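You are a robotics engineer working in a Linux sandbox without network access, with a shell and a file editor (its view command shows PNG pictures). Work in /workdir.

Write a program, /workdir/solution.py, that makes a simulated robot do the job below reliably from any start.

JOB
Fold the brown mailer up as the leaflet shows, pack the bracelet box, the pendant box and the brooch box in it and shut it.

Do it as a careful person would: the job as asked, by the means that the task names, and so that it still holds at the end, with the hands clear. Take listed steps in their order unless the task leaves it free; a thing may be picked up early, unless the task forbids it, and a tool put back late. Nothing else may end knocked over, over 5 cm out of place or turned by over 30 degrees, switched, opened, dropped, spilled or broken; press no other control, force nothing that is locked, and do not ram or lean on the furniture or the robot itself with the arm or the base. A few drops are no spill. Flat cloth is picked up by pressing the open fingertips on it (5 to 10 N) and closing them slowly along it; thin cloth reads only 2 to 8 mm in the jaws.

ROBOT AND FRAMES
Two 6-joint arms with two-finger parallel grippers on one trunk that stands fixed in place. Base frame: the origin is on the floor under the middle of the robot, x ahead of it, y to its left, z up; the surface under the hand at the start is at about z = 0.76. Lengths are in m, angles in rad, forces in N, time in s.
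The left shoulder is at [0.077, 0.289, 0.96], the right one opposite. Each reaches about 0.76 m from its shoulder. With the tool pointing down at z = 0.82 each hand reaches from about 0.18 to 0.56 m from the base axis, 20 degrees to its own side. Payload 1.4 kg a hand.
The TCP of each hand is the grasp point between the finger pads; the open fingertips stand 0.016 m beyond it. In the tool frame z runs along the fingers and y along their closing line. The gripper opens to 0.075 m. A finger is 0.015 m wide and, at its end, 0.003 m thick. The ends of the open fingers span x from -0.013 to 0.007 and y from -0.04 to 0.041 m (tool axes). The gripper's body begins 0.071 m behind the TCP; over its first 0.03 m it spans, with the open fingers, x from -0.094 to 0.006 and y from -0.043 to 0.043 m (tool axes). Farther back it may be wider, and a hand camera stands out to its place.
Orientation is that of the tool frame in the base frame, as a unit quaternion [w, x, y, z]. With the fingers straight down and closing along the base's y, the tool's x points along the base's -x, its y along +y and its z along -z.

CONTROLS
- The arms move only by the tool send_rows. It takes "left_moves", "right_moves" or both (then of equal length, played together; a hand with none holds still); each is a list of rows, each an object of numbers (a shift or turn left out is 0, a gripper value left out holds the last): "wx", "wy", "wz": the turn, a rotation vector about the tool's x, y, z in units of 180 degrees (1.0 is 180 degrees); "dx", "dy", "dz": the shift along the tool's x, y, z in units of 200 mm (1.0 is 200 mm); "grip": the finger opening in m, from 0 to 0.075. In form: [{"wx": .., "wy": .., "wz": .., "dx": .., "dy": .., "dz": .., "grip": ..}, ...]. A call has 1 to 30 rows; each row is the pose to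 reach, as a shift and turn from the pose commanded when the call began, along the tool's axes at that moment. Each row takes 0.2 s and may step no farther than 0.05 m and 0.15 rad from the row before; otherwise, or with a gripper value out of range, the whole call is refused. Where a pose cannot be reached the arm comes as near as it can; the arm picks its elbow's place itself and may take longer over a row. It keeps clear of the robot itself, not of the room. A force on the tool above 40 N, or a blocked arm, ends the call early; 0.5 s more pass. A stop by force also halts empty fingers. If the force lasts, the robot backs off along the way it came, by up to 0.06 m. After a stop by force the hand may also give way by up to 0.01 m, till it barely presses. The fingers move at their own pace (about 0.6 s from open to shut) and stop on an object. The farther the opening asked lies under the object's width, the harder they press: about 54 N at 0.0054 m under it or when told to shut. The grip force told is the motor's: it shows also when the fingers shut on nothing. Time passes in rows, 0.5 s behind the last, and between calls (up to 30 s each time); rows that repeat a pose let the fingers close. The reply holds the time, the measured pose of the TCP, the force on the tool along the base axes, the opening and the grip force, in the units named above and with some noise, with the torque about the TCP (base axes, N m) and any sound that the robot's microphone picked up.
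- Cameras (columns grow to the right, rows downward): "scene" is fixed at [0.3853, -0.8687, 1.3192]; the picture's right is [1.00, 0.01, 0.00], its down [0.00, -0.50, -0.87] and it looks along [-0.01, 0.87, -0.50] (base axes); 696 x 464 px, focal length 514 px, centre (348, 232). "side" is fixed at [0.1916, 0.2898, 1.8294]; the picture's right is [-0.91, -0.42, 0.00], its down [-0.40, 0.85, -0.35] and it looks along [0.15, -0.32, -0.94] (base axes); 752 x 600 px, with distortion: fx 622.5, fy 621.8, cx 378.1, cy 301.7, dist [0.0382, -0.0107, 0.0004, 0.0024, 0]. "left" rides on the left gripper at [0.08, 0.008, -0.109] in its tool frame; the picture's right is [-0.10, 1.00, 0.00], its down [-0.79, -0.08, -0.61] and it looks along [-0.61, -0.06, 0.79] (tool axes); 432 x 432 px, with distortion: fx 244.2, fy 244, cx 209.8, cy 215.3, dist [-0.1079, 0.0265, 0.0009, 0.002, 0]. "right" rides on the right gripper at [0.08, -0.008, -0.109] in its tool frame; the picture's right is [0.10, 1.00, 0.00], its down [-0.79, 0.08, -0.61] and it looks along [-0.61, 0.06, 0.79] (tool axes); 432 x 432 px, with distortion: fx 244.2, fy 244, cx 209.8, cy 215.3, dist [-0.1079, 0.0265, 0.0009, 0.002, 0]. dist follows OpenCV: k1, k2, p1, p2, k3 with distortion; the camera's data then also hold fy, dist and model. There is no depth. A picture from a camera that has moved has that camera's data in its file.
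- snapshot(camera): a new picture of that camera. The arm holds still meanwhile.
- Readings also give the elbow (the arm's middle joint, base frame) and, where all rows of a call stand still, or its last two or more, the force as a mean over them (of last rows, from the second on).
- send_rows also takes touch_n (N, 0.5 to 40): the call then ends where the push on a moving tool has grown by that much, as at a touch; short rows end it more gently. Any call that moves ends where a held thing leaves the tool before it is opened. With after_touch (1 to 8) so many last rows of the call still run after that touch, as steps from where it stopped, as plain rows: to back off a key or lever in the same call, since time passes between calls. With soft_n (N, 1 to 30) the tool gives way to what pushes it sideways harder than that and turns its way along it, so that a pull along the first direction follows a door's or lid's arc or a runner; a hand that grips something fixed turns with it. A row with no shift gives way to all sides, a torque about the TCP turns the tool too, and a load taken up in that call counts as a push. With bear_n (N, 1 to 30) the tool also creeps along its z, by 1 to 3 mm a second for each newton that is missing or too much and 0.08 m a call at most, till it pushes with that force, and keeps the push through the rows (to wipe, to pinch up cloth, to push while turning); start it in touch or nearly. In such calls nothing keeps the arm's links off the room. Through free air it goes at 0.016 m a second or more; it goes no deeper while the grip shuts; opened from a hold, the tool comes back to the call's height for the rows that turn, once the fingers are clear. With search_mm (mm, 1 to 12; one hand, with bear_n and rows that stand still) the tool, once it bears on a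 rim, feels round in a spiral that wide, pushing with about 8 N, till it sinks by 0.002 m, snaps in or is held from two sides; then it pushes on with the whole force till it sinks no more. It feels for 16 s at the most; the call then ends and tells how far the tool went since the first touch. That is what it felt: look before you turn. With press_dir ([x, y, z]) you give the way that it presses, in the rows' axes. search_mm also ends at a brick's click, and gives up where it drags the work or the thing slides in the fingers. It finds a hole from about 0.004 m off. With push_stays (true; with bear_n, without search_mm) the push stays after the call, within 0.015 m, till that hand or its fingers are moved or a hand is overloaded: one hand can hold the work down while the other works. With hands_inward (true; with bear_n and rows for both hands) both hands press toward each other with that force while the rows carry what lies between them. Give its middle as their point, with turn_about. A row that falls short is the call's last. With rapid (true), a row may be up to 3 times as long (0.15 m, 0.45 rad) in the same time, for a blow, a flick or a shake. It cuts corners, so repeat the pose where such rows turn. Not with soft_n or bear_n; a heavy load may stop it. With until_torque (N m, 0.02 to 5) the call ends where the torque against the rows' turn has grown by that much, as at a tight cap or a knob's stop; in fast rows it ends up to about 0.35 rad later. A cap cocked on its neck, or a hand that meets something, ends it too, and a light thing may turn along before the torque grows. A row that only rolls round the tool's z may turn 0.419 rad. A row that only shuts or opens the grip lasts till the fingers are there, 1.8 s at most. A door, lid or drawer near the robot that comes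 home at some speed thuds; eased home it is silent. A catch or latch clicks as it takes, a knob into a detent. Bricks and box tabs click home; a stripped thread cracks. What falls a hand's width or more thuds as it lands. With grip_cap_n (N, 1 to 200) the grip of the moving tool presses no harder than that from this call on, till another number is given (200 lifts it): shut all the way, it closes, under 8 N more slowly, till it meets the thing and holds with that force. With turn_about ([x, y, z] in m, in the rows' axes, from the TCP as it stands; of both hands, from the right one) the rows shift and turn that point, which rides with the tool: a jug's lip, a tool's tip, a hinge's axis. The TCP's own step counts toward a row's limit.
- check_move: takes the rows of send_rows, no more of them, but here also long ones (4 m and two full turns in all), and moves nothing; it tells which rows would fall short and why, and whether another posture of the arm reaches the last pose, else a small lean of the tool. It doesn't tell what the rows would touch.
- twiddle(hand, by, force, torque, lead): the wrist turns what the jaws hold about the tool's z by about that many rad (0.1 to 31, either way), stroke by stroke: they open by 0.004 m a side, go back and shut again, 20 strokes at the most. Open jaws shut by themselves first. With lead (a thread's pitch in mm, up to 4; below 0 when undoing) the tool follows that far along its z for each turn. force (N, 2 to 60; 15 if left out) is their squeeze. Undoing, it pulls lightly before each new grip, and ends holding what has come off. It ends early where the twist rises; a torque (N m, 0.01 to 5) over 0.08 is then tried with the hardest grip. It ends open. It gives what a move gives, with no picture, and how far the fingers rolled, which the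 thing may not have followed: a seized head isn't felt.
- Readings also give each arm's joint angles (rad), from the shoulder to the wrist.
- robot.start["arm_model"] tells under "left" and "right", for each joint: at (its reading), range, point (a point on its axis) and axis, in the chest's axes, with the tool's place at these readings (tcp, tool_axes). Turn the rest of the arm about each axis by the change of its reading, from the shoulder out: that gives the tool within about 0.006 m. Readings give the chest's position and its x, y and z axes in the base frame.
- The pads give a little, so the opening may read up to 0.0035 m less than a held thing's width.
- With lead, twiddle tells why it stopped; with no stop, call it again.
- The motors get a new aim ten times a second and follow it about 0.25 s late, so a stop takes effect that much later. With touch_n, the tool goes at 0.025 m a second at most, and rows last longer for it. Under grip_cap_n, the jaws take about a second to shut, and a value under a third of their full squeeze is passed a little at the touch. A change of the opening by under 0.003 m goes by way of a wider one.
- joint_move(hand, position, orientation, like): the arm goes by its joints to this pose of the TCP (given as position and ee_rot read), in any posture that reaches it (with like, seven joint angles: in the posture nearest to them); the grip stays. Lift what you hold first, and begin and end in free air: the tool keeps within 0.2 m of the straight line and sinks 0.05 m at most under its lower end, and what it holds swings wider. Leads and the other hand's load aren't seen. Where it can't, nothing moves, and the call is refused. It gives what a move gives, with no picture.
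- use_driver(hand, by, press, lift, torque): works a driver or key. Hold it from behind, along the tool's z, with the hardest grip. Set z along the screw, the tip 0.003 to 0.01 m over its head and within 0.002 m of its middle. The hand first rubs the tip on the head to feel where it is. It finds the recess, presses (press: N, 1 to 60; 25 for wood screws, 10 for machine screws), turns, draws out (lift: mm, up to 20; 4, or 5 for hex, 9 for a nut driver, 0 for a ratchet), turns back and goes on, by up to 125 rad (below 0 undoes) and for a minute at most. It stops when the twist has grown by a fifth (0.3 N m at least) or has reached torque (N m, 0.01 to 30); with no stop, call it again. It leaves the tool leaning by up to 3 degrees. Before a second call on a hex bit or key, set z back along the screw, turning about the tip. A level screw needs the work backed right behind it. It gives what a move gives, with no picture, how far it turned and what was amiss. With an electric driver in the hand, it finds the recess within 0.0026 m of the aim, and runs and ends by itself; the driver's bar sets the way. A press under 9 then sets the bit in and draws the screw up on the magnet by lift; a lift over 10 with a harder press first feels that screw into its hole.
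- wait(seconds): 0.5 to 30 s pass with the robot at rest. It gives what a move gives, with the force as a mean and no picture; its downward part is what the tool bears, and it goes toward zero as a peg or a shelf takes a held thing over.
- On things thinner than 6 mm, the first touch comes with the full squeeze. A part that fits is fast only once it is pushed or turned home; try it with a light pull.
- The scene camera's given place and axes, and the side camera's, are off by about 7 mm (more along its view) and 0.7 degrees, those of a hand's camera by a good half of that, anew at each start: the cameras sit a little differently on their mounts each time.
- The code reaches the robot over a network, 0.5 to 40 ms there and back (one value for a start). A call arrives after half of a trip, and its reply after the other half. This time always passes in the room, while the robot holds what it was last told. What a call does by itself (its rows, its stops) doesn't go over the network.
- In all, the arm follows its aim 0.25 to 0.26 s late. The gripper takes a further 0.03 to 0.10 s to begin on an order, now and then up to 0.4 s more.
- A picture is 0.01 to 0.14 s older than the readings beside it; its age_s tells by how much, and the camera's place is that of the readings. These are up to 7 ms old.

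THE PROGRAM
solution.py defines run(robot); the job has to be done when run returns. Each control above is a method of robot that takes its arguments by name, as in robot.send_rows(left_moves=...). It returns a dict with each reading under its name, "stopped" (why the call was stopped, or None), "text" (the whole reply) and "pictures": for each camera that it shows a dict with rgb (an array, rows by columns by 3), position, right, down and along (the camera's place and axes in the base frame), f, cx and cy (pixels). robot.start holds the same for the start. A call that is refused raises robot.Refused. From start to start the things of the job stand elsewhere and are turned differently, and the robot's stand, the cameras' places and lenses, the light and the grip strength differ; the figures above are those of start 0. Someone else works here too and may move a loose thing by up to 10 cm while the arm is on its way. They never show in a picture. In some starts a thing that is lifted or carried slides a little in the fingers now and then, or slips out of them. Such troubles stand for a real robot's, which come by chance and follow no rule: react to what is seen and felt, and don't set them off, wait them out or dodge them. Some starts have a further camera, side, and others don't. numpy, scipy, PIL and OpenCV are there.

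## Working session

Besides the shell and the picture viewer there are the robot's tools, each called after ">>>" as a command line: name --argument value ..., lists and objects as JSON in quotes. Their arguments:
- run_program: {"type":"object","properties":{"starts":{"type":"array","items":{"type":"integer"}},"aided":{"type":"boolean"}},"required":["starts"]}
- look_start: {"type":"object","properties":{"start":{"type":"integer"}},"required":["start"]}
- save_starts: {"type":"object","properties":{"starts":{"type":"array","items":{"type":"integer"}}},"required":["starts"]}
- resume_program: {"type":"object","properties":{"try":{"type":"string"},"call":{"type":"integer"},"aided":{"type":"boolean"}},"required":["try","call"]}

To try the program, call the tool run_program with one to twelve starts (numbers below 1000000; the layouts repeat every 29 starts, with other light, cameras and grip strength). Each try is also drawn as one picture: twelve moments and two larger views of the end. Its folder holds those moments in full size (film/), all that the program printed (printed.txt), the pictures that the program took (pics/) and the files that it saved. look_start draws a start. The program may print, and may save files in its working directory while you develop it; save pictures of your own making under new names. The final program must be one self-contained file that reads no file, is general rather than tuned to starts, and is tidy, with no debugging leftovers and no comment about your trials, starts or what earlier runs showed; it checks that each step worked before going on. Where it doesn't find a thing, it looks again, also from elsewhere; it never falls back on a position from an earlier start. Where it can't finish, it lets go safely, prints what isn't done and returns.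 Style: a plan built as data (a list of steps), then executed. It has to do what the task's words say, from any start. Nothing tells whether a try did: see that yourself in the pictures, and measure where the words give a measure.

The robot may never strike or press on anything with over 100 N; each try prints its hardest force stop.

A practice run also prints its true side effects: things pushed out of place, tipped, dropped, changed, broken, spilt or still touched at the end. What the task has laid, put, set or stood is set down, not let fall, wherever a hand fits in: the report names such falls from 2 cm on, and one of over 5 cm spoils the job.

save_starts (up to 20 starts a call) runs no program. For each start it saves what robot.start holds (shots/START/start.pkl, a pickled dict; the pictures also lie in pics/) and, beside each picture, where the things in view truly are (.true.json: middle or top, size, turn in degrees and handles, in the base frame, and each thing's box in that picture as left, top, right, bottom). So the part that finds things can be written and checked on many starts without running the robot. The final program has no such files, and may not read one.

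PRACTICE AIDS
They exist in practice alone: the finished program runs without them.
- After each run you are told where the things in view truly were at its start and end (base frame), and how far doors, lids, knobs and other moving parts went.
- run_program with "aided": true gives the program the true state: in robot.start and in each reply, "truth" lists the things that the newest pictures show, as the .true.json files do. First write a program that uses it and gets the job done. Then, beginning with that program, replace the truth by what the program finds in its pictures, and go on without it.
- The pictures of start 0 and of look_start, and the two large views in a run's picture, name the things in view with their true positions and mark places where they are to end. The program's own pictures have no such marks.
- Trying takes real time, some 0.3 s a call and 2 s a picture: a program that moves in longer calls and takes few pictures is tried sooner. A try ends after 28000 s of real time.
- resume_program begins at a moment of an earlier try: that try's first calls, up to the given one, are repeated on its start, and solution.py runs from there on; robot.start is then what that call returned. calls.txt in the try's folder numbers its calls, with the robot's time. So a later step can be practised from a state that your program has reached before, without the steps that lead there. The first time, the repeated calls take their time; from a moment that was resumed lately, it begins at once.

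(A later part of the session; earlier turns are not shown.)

```bash
cd /workdir; cat src/e_strokes.py src/f_look.py
```

```text
# ---------------------------------------------------------------- movements that fold card

HOLD = 19  # N with which one hand pins the card to the table
SIGHT = np.array([0, -.36, .93])
BERTHS = {"bracelet box": (35, 0), "pendant box": (-22, 26), "brooch box": (-22, -51)}


def compass(vector):
    return np.degrees(np.arctan2(vector[1], vector[0]))


def holding(side, spots, swings=(), on=("floor",)):
    """Shut fingertips standing on the card, clear of all that swings about meanwhile."""
    spot, roll, lean, towards = choices(range(len(spots)), range(-135, 181, 45), (0, 15, 28, 40, 50, 58), range(0, 360, 20))
    wanted = (lean > 0) | (towards == 0)
    spot, roll, lean, towards = spot[wanted].astype(int), roll[wanted], lean[wanted], towards[wanted]
    points = np.c_[np.array(spots)[spot], CARD + 2.5 * np.sin(np.radians(lean))]
    return Stroke(side, tip_at(pointing(roll, lean, towards), points)[:, None], (lean / 70) ** 2 + .1 * spot,
                  forces=-HOLD * EZ, angles=dict(swings), touches=(*on, "table"), pins=True)


def floor_holding(side, swings):
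    return holding(side, [(x, y * SIGN[side]) for y in (30, 55, 75) for x in (0, -20)], swings)


def dragging(side, shifts, angles):
    """Shut fingertips stand on the card and take it along."""
    flap = side_swings(side, 0, 0)
    if max(angles[name] for name in flap) < 8:
        spots = [(-52, 170), (0, 240), (52, 170), (0, 170), (0, 135), (0, 75)]
    else:
        spots, flap = [(0, 75), (-20, 65)], ()
    stand = holding(side, np.multiply(spots, (1, SIGN[side])), on=(*flap, "floor"))
    return Stroke(side, shifts @ stand.poses, stand.cost, forces=-10 * EZ, touches=stand.touches, shifts=shifts, pins=True)


def facing(name, flip, tilt, slant=0.0, yaw=0.0):
    """Tool axes with the fingers closing across a flat panel's edge and the wrist tilted outwards."""
    panel = PANELS[name]
    return (turn(EZ, yaw) @ turn(panel.axis, -np.asarray(tilt)) @ turn(panel.out, slant)
            @ turn(EZ, compass(panel.axis) + flip) @ DOWN)


def on_face(name, swings, radii, along, proud=CARD / 2):
    """Points on a panel's outer face while the card swings."""
    return put(panel_frames(swings)[name], PANELS[name].point(radii, along) - np.multiply.outer(proud, EZ))


def riding(name, swings, radii, along, flip, yaw):
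    """Poses of a hand whose fingers lie along both faces of a panel while the card swings."""
    return panel_frames(swings)[name] @ tip_at(facing(name, flip, 90, yaw=yaw), PANELS[name].point(radii, along), PAD)


def prying(side, name, along, swings, radii, pushes):
    """The pad of one open finger catches a flat panel's cut edge, lifts it and goes on along its outer face."""
    panel, gap = PANELS[name], 50
    beyond, heights, tilts = np.array([(6, 35, 6), (6, 0, 6), (0, 0, 6), (0, 2, 10), (0, 4, 28)]).T
    edge = panel.point(panel.length + beyond, along) + np.outer(heights - CARD / 2, EZ)
    points = on_face(name, swings, radii, along)
    flip, slant, tilt = choices((0, 180), range(-30, 31, 10), (42, 35, 28, 23))[..., None]
    risen = np.maximum.accumulate(points[:, 2])
    tilts = np.minimum(np.r_[tilts, np.interp(risen, (10, 18, 40, 65), (34, 42, 42, 28))], tilt)
    on_heel = facing(name, flip, 0, slant)[..., 2, 0] > 0
    axes = facing(name, flip, tilts, slant * np.where(on_heel, np.r_[0 * heights, np.interp(risen, (10, 45), (0, 1))], 1))
    finger = TIP + np.outer(np.sign(axes[:, 0, :, 1] @ panel.out) * gap / 2, EY)
    forces = -np.outer(np.r_[0, 0, [pushes[0]] * 3, pushes], panel.out)
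    forces[1:3, 2] = -1.5, -2
    cost = ((42 - tilt) / 28) ** 2 + (slant / 25) ** 2
    return Stroke(side, tip_at(axes, np.r_[edge, points], finger[:, None]), cost[:, 0], gap, forces,
                  {name: np.r_[0 * heights, angles] for name, angles in swings.items()}, (name, "table"))


def front_raising(side):
    """Pries the front wall up and folds it far enough over to spring back upright."""
    wall = np.array([8, 15, 22, 30, 38, 50, 65, 80, 100, 122, 140, 156])
    stroke = prying(side, "front wall", 35 * SIGN[side], {"front wall": wall}, np.interp(wall, (38, 72), (70, 59)),
                    np.interp(wall, (35, 65, 140), (7.5, 4, 2.5)))
    stroke.forces[-2:, 2] = -6, -15
    return stroke


def wing_creasing(side):
    """Pries a lid wing up far enough for its edge to stay well off the table."""
    name, wing = f"{side} lid wing", np.array([9, 17, 26, 36, 46, 57])
    return prying(side, name, 216, {name: wing}, 61, np.interp(wing, (30, 57), (7, 3)))


def back_raising(side, angles):
    """Grips a creased wing and by it folds the back wall over and the lid back."""
    name = f"{side} lid wing"
    start = angles["back wall"], angles["lid"], angles[name]
    wall, lid, wing, radii, gaps, pushes = np.array([
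        (*start, 110, 40, 0), (*start, 76, 30, 0), (*start, 50, 12, 0),
        (12, 7, start[2], 50, 0, 1.2), (35, 3, 20, 50, 0, 1.2), (60, -6, 15, 50, 0, 1.2), (85, -20, 15, 50, 0, 2),
        (105, -32, 10, 50, 0, 3), (125, -42, 5, 50, 0, 4), (140, -50, 0, 50, 0, 6), (156, -60, 0, 50, 0, 14),
        (135, -40, 0, 50, 0, 3), (115, -18, -6, 50, 0, 0), (88, 26, -14, 50, 0, -4),
        (95, -8, 0, 50, 0, 0), (95, -8, 0, 50, 36, 0), (95, -8, 4, 95, 36, 0)]).T
    passed = np.maximum.accumulate(wall) <= min(start[0], 100)
    wall[passed], lid[passed] = start[:2]
    swings = {"back wall": wall, "lid": lid, name: wing}
    flip, first, last = choices((0, 180), range(-40, 41, 10), range(-60, 1, 10))[..., None]
    yaw = SIGN[side] * (first + (last - first) * np.minimum(np.maximum.accumulate(wall) / 85, 1))
    forces = spin(panel_frames(swings)["back wall"], EZ) * pushes[:, None]
    return Stroke(side, riding(name, swings, radii, 212, flip, yaw), (np.abs(first - last) / 30 + ((last + 25) / 50) ** 2)[:, 0],
                  gaps, forces, swings, (name, "lid", "table"))


def side_swings(side, outer, over):
    return {f"{side} outer wall": outer, f"{side} wall top": over / 2, f"{side} inner wall": over / 2}


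def side_raising(side):
    """Pries a side flap up, stands its outer wall against the ears and bends the inner wall over them."""
    outer, over = np.array([(2, 4), (4, 7), (7, 11), (12, 18), (20, 22), (35, 22), (55, 20), (72, 18), (88, 18),
                            (88, 45), (88, 75), (88, 105)], float).T
    return prying(side, f"{side} inner wall", -6, side_swings(side, outer, over), np.interp(outer + over, (38, 72), (67.5, 52)),
                  np.interp(outer + over, (11, 45, 110, 180), (6, 2.5, 1.5, 0)))


def side_rolling(side, angles):
    """One finger rolls the inner wall down while the other backs the outer wall, until they pinch both."""
    s, name = SIGN[side], f"{side} inner wall"
    outer, over = angles[f"{side} outer wall"], angles[f"{side} wall top"] + angles[name]
    outer = np.r_[outer - 8, np.linspace(outer - 8, 90, 4), [90] * 8]
    over = np.r_[[over] * 4, np.linspace(over + 10, 180, 9)]
    swings = side_swings(side, outer, over)
    points = on_face(name, swings, np.interp(over, (110, 150), (32, 67)), 0, CARD / 2 + 1.5)
    points[0] += 15 * s * EY + 15 * EZ
    points[:, 2] = np.maximum(points[:, 2], 10.5)
    gaps = np.clip(108.2 + np.interp(over, (110, 150), (9, 0)) - s * points[:, 1], 9, WIDE)
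    gaps[:gaps.argmax()] = gaps.max()
    flip, slant, tilt = choices((0, 180), range(-30, 31, 5), (10, 20))[..., None]
    axes = facing(name, flip, tilt * np.interp(over, (110, 165), (1, 0)), slant)
    finger = np.zeros(axes.shape[:-1]) + 14.5 * EZ
    finger[..., 1] = -s * np.sign(axes[..., 1, 1]) * (gaps / 2 + 1.5)
    cost = (slant / 30) ** 2 + (20 - tilt) / 30
    return Stroke(side, tip_at(axes, points, finger), cost[:, 0], gaps, 0, swings,
                  (*swings, f"{side} front ear", f"{side} back ear"))


def ear_folding(side, end, angles):
    """Shut fingers swing an ear far inwards; they push low down, so that its wall is not bent back."""
    name, ahead = f"{side} {end} ear", 1 if end == "back" else -1
    start = angles[name] - 26
    swing = np.r_[start, np.linspace(start, 153, 13)]
    radii, heights = np.interp(swing, (-60, 0), (62, 46)), np.interp(swing, (-30, 30, 90), (22, 18, 11))
    frames = panel_frames({**angles, name: swing})[name]
    points = put(frames, PANELS[name].point(radii, ahead * (65 + heights[:, None])) - 3 * EZ)
    points[:, 2] = np.maximum(points[:, 2], 11)
    roll, lean, first, more = choices(range(-150, 181, 15), (20, 30, 40, 50, 60), range(-45, 16, 15), (0, 25))[..., None]
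    towards = SIGN[side] * (90 + ahead * (first + more * np.interp(swing, (0, 120), (0, 1))))
    poses = tip_at(pointing(roll, lean, towards), points)
    poses[:, 0] = poses[:, 0] @ pose(p=-60 * EZ)
    pushed = np.r_[[angles[name]] * 2, (swing + np.interp(swing, (0, 90), (40, 12)))[2:]]
    return Stroke(side, poses, (((lean - 30) / 40) ** 2 + ((first + 30) / 60) ** 2 + (25 - more) / 200)[:, 0], 0,
                  spin(frames, EZ) * np.r_[0, 0, [1.2] * 12][:, None], {name: pushed}, ("table",))


def wall_holding(side, shifts=np.eye(4)[None], swings=()):
    """The fingers come down over a finished side wall, grip it and take the tray along."""
    flip, yaw, along = choices((0, 180), range(-50, 51, 10), (-25, -40, -5))[..., None]
    name = f"{side} outer wall"
    poses = pose(p=-3.4 * SIGN[side] * EY) @ riding(name, {name: 90}, 60, along[..., None], flip, yaw)
    return Stroke(side, np.concatenate([poses @ pose(p=-60 * EZ), shifts @ poses], 1),
                  ((yaw / 50) ** 2 + np.abs(along + 25) / 100)[:, 0], np.r_[34, [0] * len(shifts)], angles=dict(swings),
                  touches=(*side_swings(side, 0, 0), f"{side} front ear", f"{side} back ear"), shifts=np.r_[shifts[:1], shifts])


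def flap_twisting(side, angles, lid, flap, radius=42):
    """Grips the tuck flap by a corner, and leads both it and the lid through these angles."""
    name = "tuck flap"
    swings = {"lid": np.r_[[angles["lid"]] * 2, lid], name: np.r_[[angles[name]] * 2, flap]}
    flip, yaw = choices((0, 180), range(0, 126, 5))[..., None]
    along = np.interp(yaw, (0, 60, 120), (58, 72, 92))[..., None] * SIGN[side]
    poses = riding(name, {**angles, **swings}, radius, along, flip, yaw * SIGN[side])
    poses[:, 0] = poses[:, 0] @ pose(p=-55 * EZ)
    return Stroke(side, poses, ((yaw[:, 0] - 60) / 80) ** 2, np.r_[36, np.zeros(np.size(lid) + 1)], 0, swings, (name,))


def wing_rolling(side, angles):
    """One finger swings a lid wing round while the other stays behind the lid, until they pinch both."""
    name, panel = f"{side} lid wing", PANELS[f"{side} lid wing"]
    wing = np.r_[angles[name] - 20, np.linspace(angles[name] - 20, 167, 13)]
    points = put(panel.fold(wing), panel.point(46, 199) - 3 * EZ)
    points[0] += 40 * panel.out
    gaps = np.maximum(points[:, 2] - 1.5 + np.interp(wing, (100, 140), (12, 0)), 0)
    flip, yaw = choices((0, 180), range(-60, 11, 5))[..., None]
    axes = facing(name, flip, 90, yaw=yaw * SIGN[side] + 0 * wing)
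    finger = np.zeros(axes.shape[:-1]) + (3, 0, 14.5)
    finger[..., 1] = np.sign(axes[..., 2, 1]) * (gaps / 2 + 1.5)
    poses = panel_frames(angles)["lid"] @ tip_at(axes, points, finger)
    return Stroke(side, poses, (yaw[:, 0] / 50) ** 2, gaps, 0, {**angles, name: wing}, (name, "lid"))


def flap_tucking(side, angles):
    """Grips the side of the tuck flap, lowers the lid by it and leads the flap in behind the front wall."""
    name, back = "tuck flap", angles["back wall"] - 90
    lean = back + angles["lid"]
    lean = np.r_[lean, np.linspace(lean, 55, 6), 60, 64, 67]
    swings = {"lid": lean - back, name: np.r_[angles[name], np.linspace(angles[name], 112, 6), 112, 108, 102]}
    flip, yaw, twist = choices((0, 180), (98, 102, 106), (0, 8, 16, 24))[..., None]
    frames = panel_frames({**angles, **swings})[name]
    point = PANELS[name].point(30, 95 * SIGN[side])
    poses = frames @ tip_at(turn(PANELS[name].axis, twist * np.r_[1, 1, .7, .4, .1, [0] * 5])
                            @ facing(name, flip, 90, yaw=yaw * SIGN[side]), point, PAD)
    poses[:, 0] = poses[:, 0] @ pose(p=-45 * EZ)
    return Stroke(side, poses, ((yaw - 98) / 20 + (twist / 20) ** 2)[:, 0], np.r_[30, [0] * 9], 0, swings,
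                  (name, "lid", f"{side} lid wing"))


def lid_pressing(side, angles):
    """Shut fingertips come down on the half-shut lid and press it home."""
    swings = {"lid": np.array([67, 67, 74, 82, 91]) + 90 - angles["back wall"], "tuck flap": 92}
    points = on_face("lid", {**angles, **swings}, 90, 35 * SIGN[side], 2.5)
    points[0] += 30 * EZ
    roll, lean, towards = choices(range(-135, 181, 45), (0, 15, 30), range(0, 360, 30))[..., None]
    return Stroke(side, tip_at(pointing(roll, lean, towards), points), (lean[:, 0] / 50) ** 2, 0,
                  np.outer((0, -2, -3, -3, -7), EZ), swings, ("lid",))


def symmetries(name):
    length, width, _ = BOX_SIZES[name]
    return pose(turn(EZ, np.arange(0, 360, 90 if length == width else 180)))


def carrying(side, name, origin, targets, costs):
    """Grips a box across its width, and sets it down at one of the targets."""
    length, width, height = BOX_SIZES[name]
    alike = symmetries(name)
    grips = np.r_[choices((-20, 0, 10, 17, 24, 32, 45), (0, min(length / 2 - 22, 14)), [4]).T, [(52, length / 2 - 10, 8)]]
    first, flip, target, grip = choices(range(len(alike)), (0, 180), range(len(targets)), range(len(grips))).astype(int)
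    slant, along, up = grips[grip].T
    held = tip_at(pointing(0, slant, 180), np.c_[-along, 0 * up, up - height / 2])
    pick, drop = origin @ alike[first] @ held, targets[target] @ pose(turn(EZ, flip)) @ held
    poses = np.stack([pose(p=60 * EZ) @ pick, pick, pose(p=100 * EZ) @ drop, pose(p=30 * EZ) @ drop, drop], 1)
    return Stroke(side, poses, ((slant - 10) / 40) ** 2 + along / 100 + costs[target],
                  width + np.array([21, 21, 4, 4, 4]), touches=(name, "floor", "table"))


def pulling(side, name, first, last):
    """Shut fingertips bear on a box's top and draw its middle from the first point to the last."""
    points = np.array([first, first, first, last, last, last]) + np.outer((45, 13, 11, 11, 13, 45), EZ)
    lean, towards, nearer = choices(range(10, 56, 9), range(140, 241, 10), (0, 10))[..., None]
    forces = np.outer((0, 0, -6, -6, 0, 0), EZ) + np.outer((0, 0, 1, 2.5, 0, 0), unit(last - first))
    poses = tip_at(pointing(towards - 180, lean, towards), points + spin(turn(EZ, towards), EX) * nearer[..., None])
    return Stroke(side, poses, ((lean / 60) ** 2 + nearer / 20)[:, 0], 0, forces, touches=(name, "table"))


def berths(name):
    """Where a box goes in the tray; it is tilted a little, so that the fingers stay clear of the wall."""
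    (x, y), (_, width, height) = BERTHS[name], BOX_SIZES[name]
    tilt = np.array([6, 9, 12, 15, 18.0])
    rise = (height * np.cos(np.radians(tilt)) + width * np.sin(np.radians(tilt))) / 2
    return pose(turn(EY, -np.sign(x) * tilt) @ turn(EZ, 90), (x, y, CARD) + np.outer(rise, EZ)), (tilt / 20) ** 2


def viewing(side, camera, target, bearing, lean, distance):
    """Poses in which the hand's camera has the target in the part of its picture that the fingers leave free."""
    roll, more_lean, aside, farther = choices(range(-90, 91, 15), range(-20, 21, 10), range(-45, 46, 15), (0, -40, -80))
    poses = tip_at(pointing(roll, lean + more_lean, bearing + aside), target, put(camera, np.outer(distance + farther, SIGHT)))
    cost = (roll / 90) ** 2 + (more_lean / 20) ** 2 + (aside / 40) ** 2 + (farther / 60) ** 2
    return Stroke(side, poses[:, None], cost, WIDE)


# ---------------------------------------------------------------- looking at the work

TABLE_GRID = choices(range(180, 760, 5), range(-440, 100, 5), [TABLE]).T
OVERVIEWS = [("right", 300, -230), ("right", 440, -220), ("right", 580, -170),
             ("right", 450, 20), ("left", 340, 350), ("left", 560, 350)]


class Watcher(Rig):
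    """Keeps track of the mailer and the boxes with the scene camera and the two hand cameras."""

    def __init__(self, robot):
        super().__init__(robot)
        pictures = robot.start["pictures"]
        self.scene_pose = stated_pose(pictures["scene"])
        for side, arm in self.arms.items():
            arm.camera = inv(self.read_pose(side)) @ stated_pose(pictures[side])
        self.casts = dict.fromkeys(("scene", *SIGN), np.ones(3))
        self.casts = {camera: self.view_of(camera, pictures[camera]).table_cast() for camera in self.casts}

    def view_of(self, camera, picture):
        balls = []
        for side, arm in self.arms.items():
            q = self.read_joints(side)
            upper_arm = put(arm.links(q)[1], choices((20,), (0,), range(-80, 250, 40)).T)
            balls += [np.c_[arm.balls(arm.true(q), self.read_gap(side)), BALL_RADII * 1.1 + 4],
                      np.c_[upper_arm, np.full(len(upper_arm), 45)]]
        if camera == "scene":
            return View(camera, picture, self.scene_pose, np.concatenate(balls), self.casts[camera])
        arm = self.arms[camera]
        joints = arm.ik(stated_pose(picture) @ inv(arm.camera))
        view = View(camera, picture, arm.eye(joints), np.concatenate(balls), self.casts[camera])
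        view.joints = joints
        return view

    def view(self, camera):
        return self.view_of(camera, self.robot.snapshot(camera=camera)["pictures"][camera])

    def park(self, side):
        s = SIGN[side]
        self.travel(side, inv(self.frame) @ pose(turn(EZ, 45 * s) @ DOWN, (235, 480 * s, 1010)), WIDE)

    def aim_camera(self, side, target, bearing, lean, distance):
        stroke, = self.choose(viewing(side, self.arms[side].camera, target, bearing, lean, distance))
        self.travel(side, stroke.poses[0], WIDE, rest=2)

    def stand_by(self, side, aside=0):
        """Takes a hand to where it is out of the way and its camera sees the mailer."""
        self.aim_camera(side, (25, 20 * SIGN[side], 60), (105 + aside) * SIGN[side], 38, 380)

    def survey_poses(self, side, count):
        """Widely differing poses, in a short order, from which that hand's camera sees much of the flat blank."""
        arm, other = self.arms[side], self.arms[OTHER[side]]
        roll, lean, towards, x, y, distance = self.random.uniform((-180, 0, -180, -30, -90, 210), (180, 65, 180, 150, 90, 330), (1500, 6)).T
        R = pointing(roll, lean, towards)
        poses = self.frame @ tip_at(R, np.c_[x, y, 0 * x], put(arm.camera, np.outer(distance, (0, -.3, .95))))
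        q = arm.motor(poses)
        cramp, balls = self.crowding(side, poses[:, None], WIDE)
        good = ((joint_room(q) > .12) & (cramp[:, 0] == 0) & ((balls[:, 0, :, 2] - BALL_RADII).min(-1) > TABLE + 80)
                & (self.elbowing(balls[:, 0], other.balls(other.pose, other.gap)) == 0))
        poses, q = poses[good], q[good]
        if len(q) < count:
            raise Failed(f"the {side} camera cannot be brought over the blank")
        picked = [0]
        while len(picked) < count:
            picked.append(norm(q[:, None] - q[picked]).min(1).argmax())
        here = arm.ik(arm.aim)
        while picked:
            nearest = picked.pop(np.abs(q[picked] - here).max(1).argmin())
            here = q[nearest]
            yield inv(self.frame) @ poses[nearest]

    def find_blank(self):
        for side in SIGN:
            self.park(side)
        scene = self.view("scene")
        rough = search_place([scene], np.array([400, 100, 0.0]), self.angles, 360, 180)
        self.place = fit_card([scene], rough, self.angles, {}, (20, 20, 5), (.005, 4), (12, 9, 5, 3)).place

    def survey(self):
        """Calibrates both arms and all three cameras on the flat blank."""
        views = []
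        for side in SIGN:
            for goal in self.survey_poses(side, 15):
                self.travel(side, goal, WIDE, rest=2)
                views.append(self.view(side))
            self.park(side)
        for reaches in ((30, 24, 18, 12, 9, 5, 3), (9, 5, 3)):
            self.place, misses = calibrate(self.arms.values(), views, self.place, reaches)
        scene = self.view("scene")
        fit = fit_card([scene], self.place, self.angles, {}, [1e-3] * 3, (.02, 15), (14, 9, 5, 3, 3))
        self.note(f"misses {np.sort(misses).round(1)} scene {fit.agreement:.2f}")
        if np.percentile(misses, 80) > 2.5 or fit.agreement < .5:
            raise Failed("the pictures of the blank disagree")
        self.scene_pose = scene.pose
        self.table_edges = find_table_edges([scene, *views], self.place)

    def overviews(self):
        """Pictures of the table from above, one part after another, as long as more are asked for."""
        for side, x, y in OVERVIEWS:
            try:
                self.aim_camera(side, put(inv(self.frame), (x, y, TABLE)), 180 - self.place[2], 10, 360)
            except Failed:
                continue
            yield self.view(side)

    def spot(self, name, views, reach=None):
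        """Updates a box's pose from the picture that shows it best; tells whether one does."""
        spots = choices(range(170, 820, 8), range(-480, 620, 8)).T
        if reach and name in self.boxes:
            spots = spots[norm(spots - self.boxes[name][:2, 3]) < reach]
        found = [(*find_box(view, name, spots), view.camera) for view in views]
        where, score, _ = max(found, key=lambda each: each[1] - .25 * (each[2] == "scene"))
        if score > .45:
            alike = where @ symmetries(name)
            self.boxes[name] = alike[(alike[:, :3, 0] @ self.boxes.get(name, where)[:3, 0]).argmax()]
        return score > .45

    def scan_table(self):
        """Finds the three boxes, and the parts of the table on which a box could be put aside."""
        views = [self.view("scene"), *islice(self.overviews(), 3)]
        for name in BOX_SIZES:
            self.spot(name, views)
        seen, cluttered = False, False
        for view in views[1:] or views:
            pixels, inside = view.project(TABLE_GRID)
            inside &= sample(view.open, pixels) > 0
            red, yellow, light = sample(np.dstack(view.hues(1.5)), pixels).T
            grey = inside & (np.hypot(red, yellow) < .12)
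            grey &= light > np.median(np.r_[light[grey], 0]) - .6
            seen, cluttered = seen | inside, cluttered | inside & ~grey
        covered = card_distance(put(inv(self.frame), TABLE_GRID), self.angles) < 12
        for name, where in self.boxes.items():
            covered |= distance_to_box(TABLE_GRID, name, where) < 25
        self.bare = (seen & ~cluttered | covered) & (self.table_room(TABLE_GRID) > 5)

    def search_box(self, name):
        """Looks for a box all over the table."""
        if not any(self.spot(name, [view]) for view in chain([self.view("scene")], self.overviews())):
            self.boxes.pop(name, None)
            raise Failed(f"the {name} is nowhere to be seen")
```

```bash
cd /workdir; cat src/g_job.py
```

```text
# ---------------------------------------------------------------- the job

@dataclass
class Station:
    """Where the mailer has to lie for the hands to reach a piece of work."""
    place: tuple  # x, y and heading
    slack: float
    ground: list  # points of the mailer that need the table under them


FOR_BACK = Station((372, 135, 24), 20, [(216, 165, 0), (-50, 0, 0)])
FOR_FRONT = Station((424, 140, -3), 17, [(-144, 35, 0), (0, -145, 0)])
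FOR_SIDES = Station((424, 140, -3), 30, [(-6, 261, 0), (-45, -75, 0)])
FOR_RIGHT_EDGE = Station((424, 140, -3), 70, [(-6, -261, 0)])
FOR_LID = Station((414, 120, 0), 12, [(-45, -75, 0)])
HANDY = np.array([450, -230])
EAR_LEAST = 74


class Job(Watcher):
    def __init__(self, robot):
        super().__init__(robot)
        self.latched = dict.fromkeys(SIGN, 0)

    def note(self, *a): pass

    def peek(self, *a): pass

    def trace_follow(self, stroke, cuts, **options):
        for first, last in zip(cuts, [*cuts[1:], None]):
            self.follow(stroke, slice(first, last), **options)
            self.note(f"m{last}", stroke.side, stroke.poses[first:last][-1])

    def drag(self, goal):
        way = goal - self.place
        way /= max(1, norm(way[:2]) / 150, abs(way[2]) / 35)
        shifts = inv(self.frame) @ placed(*(self.place + np.outer(np.linspace(0, 1.15, 6), way)).T)
        holds = self.choose(*(dragging(side, shifts, self.angles) for side in SIGN))
        lengths = [norm(np.ptp(put(hold.poses, TIP), axis=0)) for hold in holds]
        for hold, force in zip(holds, 4 + 9 * np.divide(lengths, max(lengths))):
            self.press(hold, force)
            hold.forces = hold.forces[0] + .42 * force * unit(np.gradient(put(hold.poses, TIP), axis=0))
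        self.glide({hold.side: (hold.poses, None, hold.forces) for hold in holds}, rest=2)
        self.let_go(*holds)
        self.place = self.place + way
        self.note("dragged")

    def pry(self, hold, stroke):
        """Lifts an edge a little and lets it sink gently, so that it stays proud of the table for the finger to get under."""
        side, inward = stroke.side, unit(stroke.forces[3])
        self.press(hold, HOLD, -3 * inward)
        self.begin(stroke)
        height = self.feel_down(side, stroke.poses[1], 12)
        stroke = replace(stroke, poses=pose(p=height * EZ) @ stroke.poses)

        def along_edge(speed, *rows):
            out, up, push, bear = np.transpose(rows)
            self.move(side, pose(p=np.outer(up, EZ) - np.outer(out, inward)) @ stroke.poses[2],
                      forces=np.outer(push, inward) - np.outer(bear, EZ), speed=speed)

        along_edge(20, (5, 0, 0, 1.5), (0, 0, 2.5, 2), (0, 0, 4.5, 2))
        along_edge(8, (0, 1, 2.5, 0), (0, 4, 2, 0), (0, 8, 0, 0), (3, 8, 0, 0))
        self.note(f"nick {height:.1f}")
        along_edge(20, (5, 3, 0, 0), (5, 0, 0, 1.5), (0, 0, 2.5, 2), (0, 0, 7, 2))
        self.follow(stroke, slice(3, 9), speed=25)
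        self.note("pry", side, stroke.poses[8])
        return stroke.after(8)

    def expect_card_in(self, side):
        if self.read_gap(side) < 1:
            raise Failed(f"the {side} hand has no card between its fingers")

    def sweep(self, stroke, dwell=5):
        self.begin(stroke)
        self.follow(stroke, slice(1, None))
        self.wait(dwell)
        self.note("top", stroke.side, stroke.poses[-1])
        self.move(stroke.side, stroke.poses[:6:-1])

    def crease_wing(self, side):
        name, pry = f"{side} lid wing", wing_creasing(side)
        spots = [(x, y * SIGN[side]) for x in (170, 150, 115, 90, 50) for y in (0, -40)]
        hold, pry = self.choose(holding(OTHER[side], spots, on=("lid", "back wall", "floor")), pry)
        caught = self.pry(hold, pry)
        self.follow(caught, slice(1, None), speed=40, rest=10)
        self.note("creased", side, caught.poses[-1])
        self.move(side, pose(p=np.outer((0, 20, 20), PANELS[name].out) + np.outer((0, 0, 25), EZ)) @ caught.poses[0])
        self.angles[name] = 22
        self.let_go(hold)
        self.note("off")

    def back_wall(self, side):
        name, lift = f"{side} lid wing", back_raising(side, self.angles)
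        spots = [(x, y * SIGN[side]) for y in (0, -40) for x in (-28, -38, -48)]
        hold, lift = self.choose(holding(OTHER[side], spots, lift.angles), lift)
        self.begin(lift)
        self.press(hold, 12)
        self.follow(lift, slice(1, 3), speed=50)
        self.grip(side, 0, 25)
        self.note("grip", side, lift.poses[2])
        self.expect_card_in(side)
        self.follow(lift, slice(3, 7), speed=50)
        self.note("m6", side, lift.poses[6])
        lift.forces[7:] += np.clip(lift.forces[6] - self.read_force(side), -6, 6)
        self.follow(lift, slice(7, 10), speed=50)
        self.grip(side, 0)
        self.note("m9", side, lift.poses[9])
        self.expect_card_in(side)
        self.bear(lift, 10, (-1, 0, -19))
        self.wait(5)
        self.note("top", side, lift.poses[10])
        self.follow(lift, slice(11, 14), speed=50, rest=8)
        self.note("back", side, lift.poses[13])
        self.follow(lift, slice(14, None))
        self.note("off")
        self.let_go(hold)
        self.angles.update({"back wall": 90, "lid": -10, name: 0, "left back ear": -30, "right back ear": -30})

    def front_wall(self, side):
        pry = front_raising(side)
        spots = [(x, y * SIGN[side]) for y in (0, -20, -50) for x in (24, 30)]
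        hold, pry = self.choose(holding(OTHER[side], spots, pry.angles), pry)
        caught = self.pry(hold, pry)
        self.follow(caught, slice(1, -1), speed=40, rest=1)
        if self.read_force(side)[2] > -3:
            raise Failed("the front wall slipped off the finger")
        self.bear(caught, -1, (3, 0, -20))
        self.wait(5)
        self.note("top", side, caught.poses[-1])
        self.move(side, [*caught.poses[:3:-1], pose(p=30 * EZ) @ caught.poses[4]])
        self.note("off")
        self.let_go(hold)
        self.angles.update({"front wall": 92, "left front ear": -30, "right front ear": -30})

    def ears(self, side):
        s = SIGN[side]
        sweeps = [ear_folding(side, end, self.angles) for end in ("back", "front")
                  if self.angles[f"{side} {end} ear"] < EAR_LEAST]
        hold, *sweeps = self.choose(holding(OTHER[side], [(x, -145 * s) for x in (0, -20)], on=(f"{OTHER[side]} outer wall",)), *sweeps)
        self.press(hold, 14)
        for sweep in sweeps:
            self.sweep(sweep, 4)
            self.move(side, sweep.poses[7] @ pose(p=-60 * EZ))
            self.note("off")
            self.angles.update(dict.fromkeys(sweep.angles, 88))
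        self.let_go(hold)

    def raise_side(self, side):
        pry = side_raising(side)
        hold, pry = self.choose(floor_holding(OTHER[side], pry.angles), pry)
        caught = self.pry(hold, pry)
        self.follow(caught, slice(1, None), speed=50)
        self.wait(4)
        self.note("top", side, caught.poses[-1])
        self.move(side, caught.poses[:0:-1])
        self.angles.update(side_swings(side, 25, 50))
        self.let_go(hold)

    def roll_side(self, side):
        roll = side_rolling(side, self.angles)
        hold, roll = self.choose(floor_holding(OTHER[side], roll.angles), roll)
        self.press(hold, 15)
        self.begin(roll)
        self.clicks = 0
        self.trace_follow(roll, (1, 11), speed=40)
        self.grip(side, 0)
        self.note("grip", side)
        self.angles.update({**side_swings(side, 90, 180), f"{side} front ear": 90, f"{side} back ear": 90})
        self.sink_tabs(side, roll.poses[-1])
        self.let_go(hold)

    def latch_side(self, side):
        roll = side_rolling(side, self.angles)
        astride, = self.choose(Stroke(side, roll.poses[:, -1:], roll.cost, 28, touches=roll.touches))
        self.travel(side, pose(p=85 * EZ) @ astride.poses[0], 28)
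        self.clicks = self.latched[side]
        self.sink_tabs(side, astride.poses[0])

    def sink_tabs(self, side, astride):
        """Strokes a side wall downwards in a light pinch, which sinks its tabs into their slots, and presses it home."""
        for _ in range(2):
            self.grip(side, 24)
            self.move(side, pose(p=16 * EZ) @ astride)
            self.grip(side, 0, 5)
            self.move(side, pose(p=3 * EZ) @ astride, forces=-7 * EZ, speed=12, rest=1)
            self.note("slid", side)
            self.move(side, pose(p=6 * EZ) @ astride)
            if self.clicks >= 2:
                break
        self.grip(side, 28)
        self.move(side, pose(p=[(0, -2 * SIGN[side], up) for up in (80, 80, 66)]) @ astride, (28, 0, 0))
        self.move(side, pose(p=(0, -2 * SIGN[side], 65)) @ astride, forces=-18 * EZ, speed=20, rest=4)
        self.note("seat", side)
        self.move(side, pose(p=[(0, -2 * SIGN[side], up) for up in (66, 90)]) @ astride)
        self.latched[side] = self.clicks

    def clamp(self, hold):
        self.begin(hold)
        self.move(hold.side, hold.poses[1], rest=1)
        self.grip(hold.side, 0)
        self.note("grip", hold.side, hold.poses[1])
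        self.expect_card_in(hold.side)

    def unclamp(self, hold):
        self.grip(hold.side, 34)
        self.move(hold.side, hold.poses[-1] @ pose(p=-60 * EZ))

    def slide_tray(self, side, goal):
        shifts = inv(self.frame) @ placed(*np.linspace(self.place, goal, 5).T)
        hold, = self.choose(wall_holding(side, shifts))
        self.clamp(hold)
        self.follow(hold, slice(1, None), speed=40, rest=2)
        self.note("slid", side, hold.poses[-1])
        self.unclamp(hold)
        self.place = goal

    def tuck_flap(self, side):
        """Twists the flap far over, then bends the lid forward by it, so that the lid springs back upright."""
        upright = 90 - self.angles["back wall"]
        lid = np.r_[np.linspace(self.angles["lid"], upright - 36, 7)[1:], upright + np.array([-25, -10, 10, 29, 15, 0])]
        flap = np.r_[np.linspace(self.angles["tuck flap"], 124, 7)[1:], 95, 76, 80, 82, 77, 70]
        hold, twist = self.choose(wall_holding(OTHER[side], swings={"lid": 0, "tuck flap": 76}),
                                  flap_twisting(side, self.angles, lid, flap))
        self.clamp(hold)
        self.clamp(twist)
        self.follow(twist, slice(2, 8), speed=40, rest=15)
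        self.note("top", side, twist.poses[7])
        self.follow(twist, slice(8, 10), speed=40)
        self.angles.update({"lid": lid[7], "tuck flap": flap[7]})
        self.unclamp(hold)
        self.stand_by(hold.side)
        self.follow(twist, slice(10, 12), speed=40, rest=10)
        self.note("forward", side, twist.poses[11])
        self.follow(twist, slice(12, None), speed=40)
        self.unclamp(twist)
        self.angles.update({"lid": lid[-1], "tuck flap": flap[-1]})

    def lid_wing(self, side):
        """One hand bears down on the upright lid through its flap while the other rolls a wing over."""
        lid = 90 - self.angles["back wall"]
        upright = {"lid": lid, "tuck flap": self.angles["tuck flap"] + .5 * (lid - self.angles["lid"])}
        hold, roll = self.choose(flap_twisting(OTHER[side], self.angles, *upright.values()),
                                 wing_rolling(side, {**self.angles, **upright}))
        self.clamp(hold)
        self.move(hold.side, hold.poses[2], forces=-6 * EZ, speed=30, rest=2)
        self.angles.update(upright)
        self.note("held", hold.side, hold.poses[2])
        self.begin(roll)
        self.trace_follow(roll, (1, 8), speed=40)
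        self.wait(4)
        self.note("dwelt", side)
        self.follow(roll, slice(None, 7, -1), speed=40)
        self.move(side, pose(p=np.outer((25, 60), SIGN[side] * EY)) @ roll.poses[8])
        self.move(hold.side, hold.poses[2])
        self.note("off")
        self.unclamp(hold)
        self.angles[f"{side} lid wing"] = 98

    def shut(self, side):
        """One hand leads the flap in behind the front wall; the other takes the lid over and presses it home."""
        press, = self.choose(lid_pressing(OTHER[side], self.angles))
        if self.angles["back wall"] + self.angles["lid"] < 158 or self.angles["tuck flap"] < 82:
            tuck, = self.choose(flap_tucking(side, self.angles))
            self.clamp(tuck)
            self.trace_follow(tuck, (2, 7), speed=30)
            self.angles.update({name: swing[-1] for name, swing in tuck.angles.items()})
            self.begin(press)
            self.follow(press, 1, speed=30, rest=2)
            self.note("held", press.side, press.poses[1])
            self.grip(side, 9)
            self.move(side, tuck.poses[-1] @ pose(p=-55 * EZ), speed=30)
        else:
            self.begin(press)
        self.follow(press, slice(2, None), speed=25, rest=12)
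        self.note("pressed", press.side, press.poses[-1])
        self.move(press.side, pose(p=45 * EZ) @ press.poses[-1], speed=30)
        self.angles.update({"back wall": 90, "lid": 90, "tuck flap": 90})

    # ------------------------------------------------------------ the boxes

    def lower(self, side, goal, slack):
        """Takes a hand down to a pose, or until it touches something not more than `slack` above it."""
        try:
            self.move(side, goal, speed=25, touch_n=12)
        except Failed:
            if self.hand(side)[2, 3] - goal[2, 3] > slack:
                raise

    def plan_carry(self, name, targets, costs, limit):
        for side in ("right", "left"):
            with suppress(Failed):
                return self.choose(carrying(side, name, inv(self.frame) @ self.boxes[name], targets, costs), limit=limit)[0]
        return None

    def carry(self, name, stroke):
        """Takes a last look at a box from just above it, picks it up and sets it down."""
        side, planned = stroke.side, self.boxes[name]
        self.travel(side, stroke.poses[0], WIDE, rest=2)
        if not self.spot(name, [self.view(side)], 150):
            self.search_box(name)
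        moved = inv(planned) @ self.boxes[name]
        self.note(f"moved {moved[:2, 3]} {compass(moved[:, 0]):.0f}")
        if norm(moved[:2, 3]) > 15 or abs(compass(moved[:, 0])) > 10 or norm((self.hand(side) - stroke.poses[0])[:, 3]) > 20:
            raise Failed(f"the {name} is no longer where it was")
        stroke.poses[:2] = inv(self.frame) @ self.boxes[name] @ inv(planned) @ self.frame @ stroke.poses[:2]
        self.move(side, pose(p=24 * EZ) @ stroke.poses[1], stroke.gaps[1])
        self.lower(side, stroke.poses[1], 7)
        self.grip(side, 0, 30)
        self.note("grip", side, stroke.poses[1])
        if not self.holds_box(side, name):
            raise Failed(f"the fingers have missed the {name}")
        self.carried[side] = name, inv(self.frame @ stroke.poses[1]) @ self.boxes.pop(name)
        try:
            self.move(side, stroke.poses[0])
            self.set_down(side, stroke.poses[2], stroke.poses[4])
        except Failed:
            if side in self.carried and self.holds_box(side, name):
                self.move(side, pose(p=30 * EZ) @ self.hand(side))
                self.set_down(side, stroke.poses[0], stroke.poses[1])
            raise
        finally:
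            self.carried.clear()

    def holds_box(self, side, name):
        return -7 < self.read_gap(side) - BOX_SIZES[name][1] < 4

    def set_down(self, side, above, goal):
        name, held = self.carried[side]
        self.travel(side, above, 0)
        self.move(side, pose(p=28 * EZ) @ goal)
        if not self.holds_box(side, name):
            raise Failed(f"the {name} has slipped out of the fingers")
        self.lower(side, goal, 26)
        self.note("grip down", side, goal)
        self.carried.clear()
        self.boxes[name] = self.frame @ goal @ held
        self.grip(side, BOX_SIZES[name][1] + 6)
        self.move(side, above)

    def elbow_room(self, name, places, route):
        """How far a box at each of these places is from the other boxes and from the mailer on its route."""
        rim = put(lying(name, *places.T)[:, None], box_points(name)) * (1, 1, 0) + (TABLE + 1) * EZ
        angles = self.angles if self.erected() else {}
        rooms = [card_distance(put(inv(placed(*place)), rim), angles) for place in route]
        if not self.erected():
            rooms.append(norm(put(inv(placed(*route[-1])), rim) - (-6, -282, 0)) - 38)
        others = [distance_to_box(rim, *other) for other in self.boxes.items() if other[0] != name]
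        return np.min(rooms, (0, 2)), np.min(others + [np.full(rim.shape[:2], 99)], (0, 2))

    def put_aside(self, name, route):
        """Moves a box to a bare part of the table from which it is easy to pack."""
        places = choices(range(280, 620, 20), range(-380, -100, 20), range(5, 180, 15)).T
        x, y, yaw = places.T
        card, others = self.elbow_room(name, places, route)
        rim = put(lying(name, x, y, yaw)[:, None], box_points(name))[..., :2]
        clutter = KDTree(TABLE_GRID[~self.bare, :2]).query(rim)[0].min(1)
        costs = (tight(card, 25, 45) + tight(others, 22, 40) + tight(clutter, 8, 25)
                 + (np.hypot(x - HANDY[0], y - HANDY[1]) / 250) ** 2 + .6 * np.sin(np.radians(yaw - 50)) ** 2)
        best = np.concatenate([np.flatnonzero(yaw == each)[np.argsort(costs[yaw == each])[:2]] for each in np.unique(yaw)])
        best = best[costs[best] < 4]
        stroke = len(best) and self.plan_carry(name, inv(self.frame) @ lying(name, *places[best].T), 2 * costs[best], 2.5)
        if stroke:
            self.carry(name, stroke)
        else:
            self.pull(name, route)

    def pull(self, name, route):
        """Draws a box that cannot be gripped where it lies into the open, with the fingertips on its top."""
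        where = self.boxes[name]
        bearing, length = choices(range(0, 360, 20), (50, 80, 110))
        ways = spin(turn(EZ, bearing), np.outer(length, EX))
        places = np.r_[where[:2, 3], compass(where[:, 0])] + ways
        rooms = [np.minimum(*self.elbow_room(name, places - share * ways, route[:1])) for share in (0, .5)]
        way = ways[(tight(rooms[0], 15, 35) + tight(rooms[1], 0, 10) + norm(places[:, :2] - HANDY) / 60).argmin()]
        stroke, = self.choose(pulling("right", name, *put(inv(self.frame), where[:3, 3] + np.outer((0, 1), way))))
        self.begin(stroke)
        self.follow(stroke, slice(1, 4), speed=40)
        self.note("pulled", stroke.side, stroke.poses[3])
        self.follow(stroke, slice(4, None))
        self.boxes[name] = pose(p=way) @ where
        self.aim_camera(stroke.side, put(inv(self.frame), where[:3, 3] + way), 180 - self.place[2], 25, 300)
        if not self.spot(name, [self.view(stroke.side)], 150):
            self.search_box(name)

    def in_the_way(self):
        route = self.route()
        return [name for name, where in self.boxes.items()
                if self.elbow_room(name, np.array([[*where[:2, 3], compass(where[:, 0])]]), route)[0] < 12]

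    def route(self):
        stations = [FOR_BACK, FOR_FRONT, FOR_SIDES][sum(self.angles[f"{end} wall"] > 60 for end in ("front", "back")):]
        stops = [self.place, *map(self.on_table, stations)]
        return np.concatenate([np.linspace(first, last, 5) for first, last in zip(stops, stops[1:])])

    def clear_way(self, _):
        self.put_aside(min(self.in_the_way(), key=lambda name: self.boxes[name][1, 3]), self.route())

    def pack(self, name):
        if name not in self.boxes:
            self.search_box(name)
        if not self.packed(name):
            stroke = self.plan_carry(name, *berths(name), 2.6)
            if stroke:
                self.carry(name, stroke)
            else:
                self.put_aside(name, [self.place])

    def packed(self, name):
        return name in self.boxes and (np.abs((inv(self.frame) @ self.boxes[name])[:2, 3]) < (60, 90)).all()

    # ------------------------------------------------------------ working through the plan

    def standing_sides(self):
        return [side for side in SIGN if self.angles[f"{side} outer wall"] > 82
                and self.angles[f"{side} wall top"] + self.angles[f"{side} inner wall"] > 165]

    def erected(self):
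        return len(self.standing_sides()) == 2

    def on_table(self, station):
        """The station's place, moved in from the table's edges as far as needed."""
        place = station.place
        for *normal, offset in self.table_edges:
            lack = offset + 18 - (put(placed(*place), station.ground)[:, :2] @ normal).min()
            place = place + max(lack, 0) * np.r_[normal, 0]
        return place

    def go_to(self, station, slack):
        goal = self.on_table(station)
        for _ in range(4):
            way = goal - self.place
            if max(norm(way[:2]), 4.5 * abs(way[2])) < slack and self.table_room(put(self.frame, station.ground)).min() > 8:
                break
            if self.standing_sides():
                self.slide_tray(self.standing_sides()[0], goal)
            else:
                self.drag(goal)
            self.look()

    def withdraw(self):
        """Lets go of everything and backs the hands away, the one that holds the mailer down last."""
        for side in sorted(SIGN, key=lambda side: -self.arms[side].force[2]):
            with suppress(Failed):
                here = self.hand(side)
                if self.crowding(side, (self.frame @ here)[None], self.read_gap(side), spare=25)[0][0] > 0:
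                    self.move(side, here)
                    self.grip(side, min(self.read_gap(side) + 12, WIDE))
                    self.move(side, pose(p=8 * EZ) @ here @ pose(p=-70 * EZ), speed=40)

    def attempt(self, step, again):
        try:
            if step.station:
                self.go_to(step.station, 10 if again else step.station.slack)
            self.note(f"## {step.name}")
            if not step.done(self):
                step.action(self, step.subject)
        except Failed as failure:
            print(f"Trouble while trying to {step.name}: {failure}.")
            self.withdraw()
        self.look(step.creases)

    def execute(self, plan):
        """Always works on the first step whose result is not there, so that a step that came undone is repeated."""
        tries = Counter()
        while step := next((step for step in plan if not step.done(self)), None):
            tries[step.name] += 1
            if tries[step.name] <= step.tries:
                self.attempt(step, tries[step.name] > 1)
            elif step.vital:
                raise Failed(f"could not {step.name}")
            else:
                plan = [other for other in plan if other is not step]
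```

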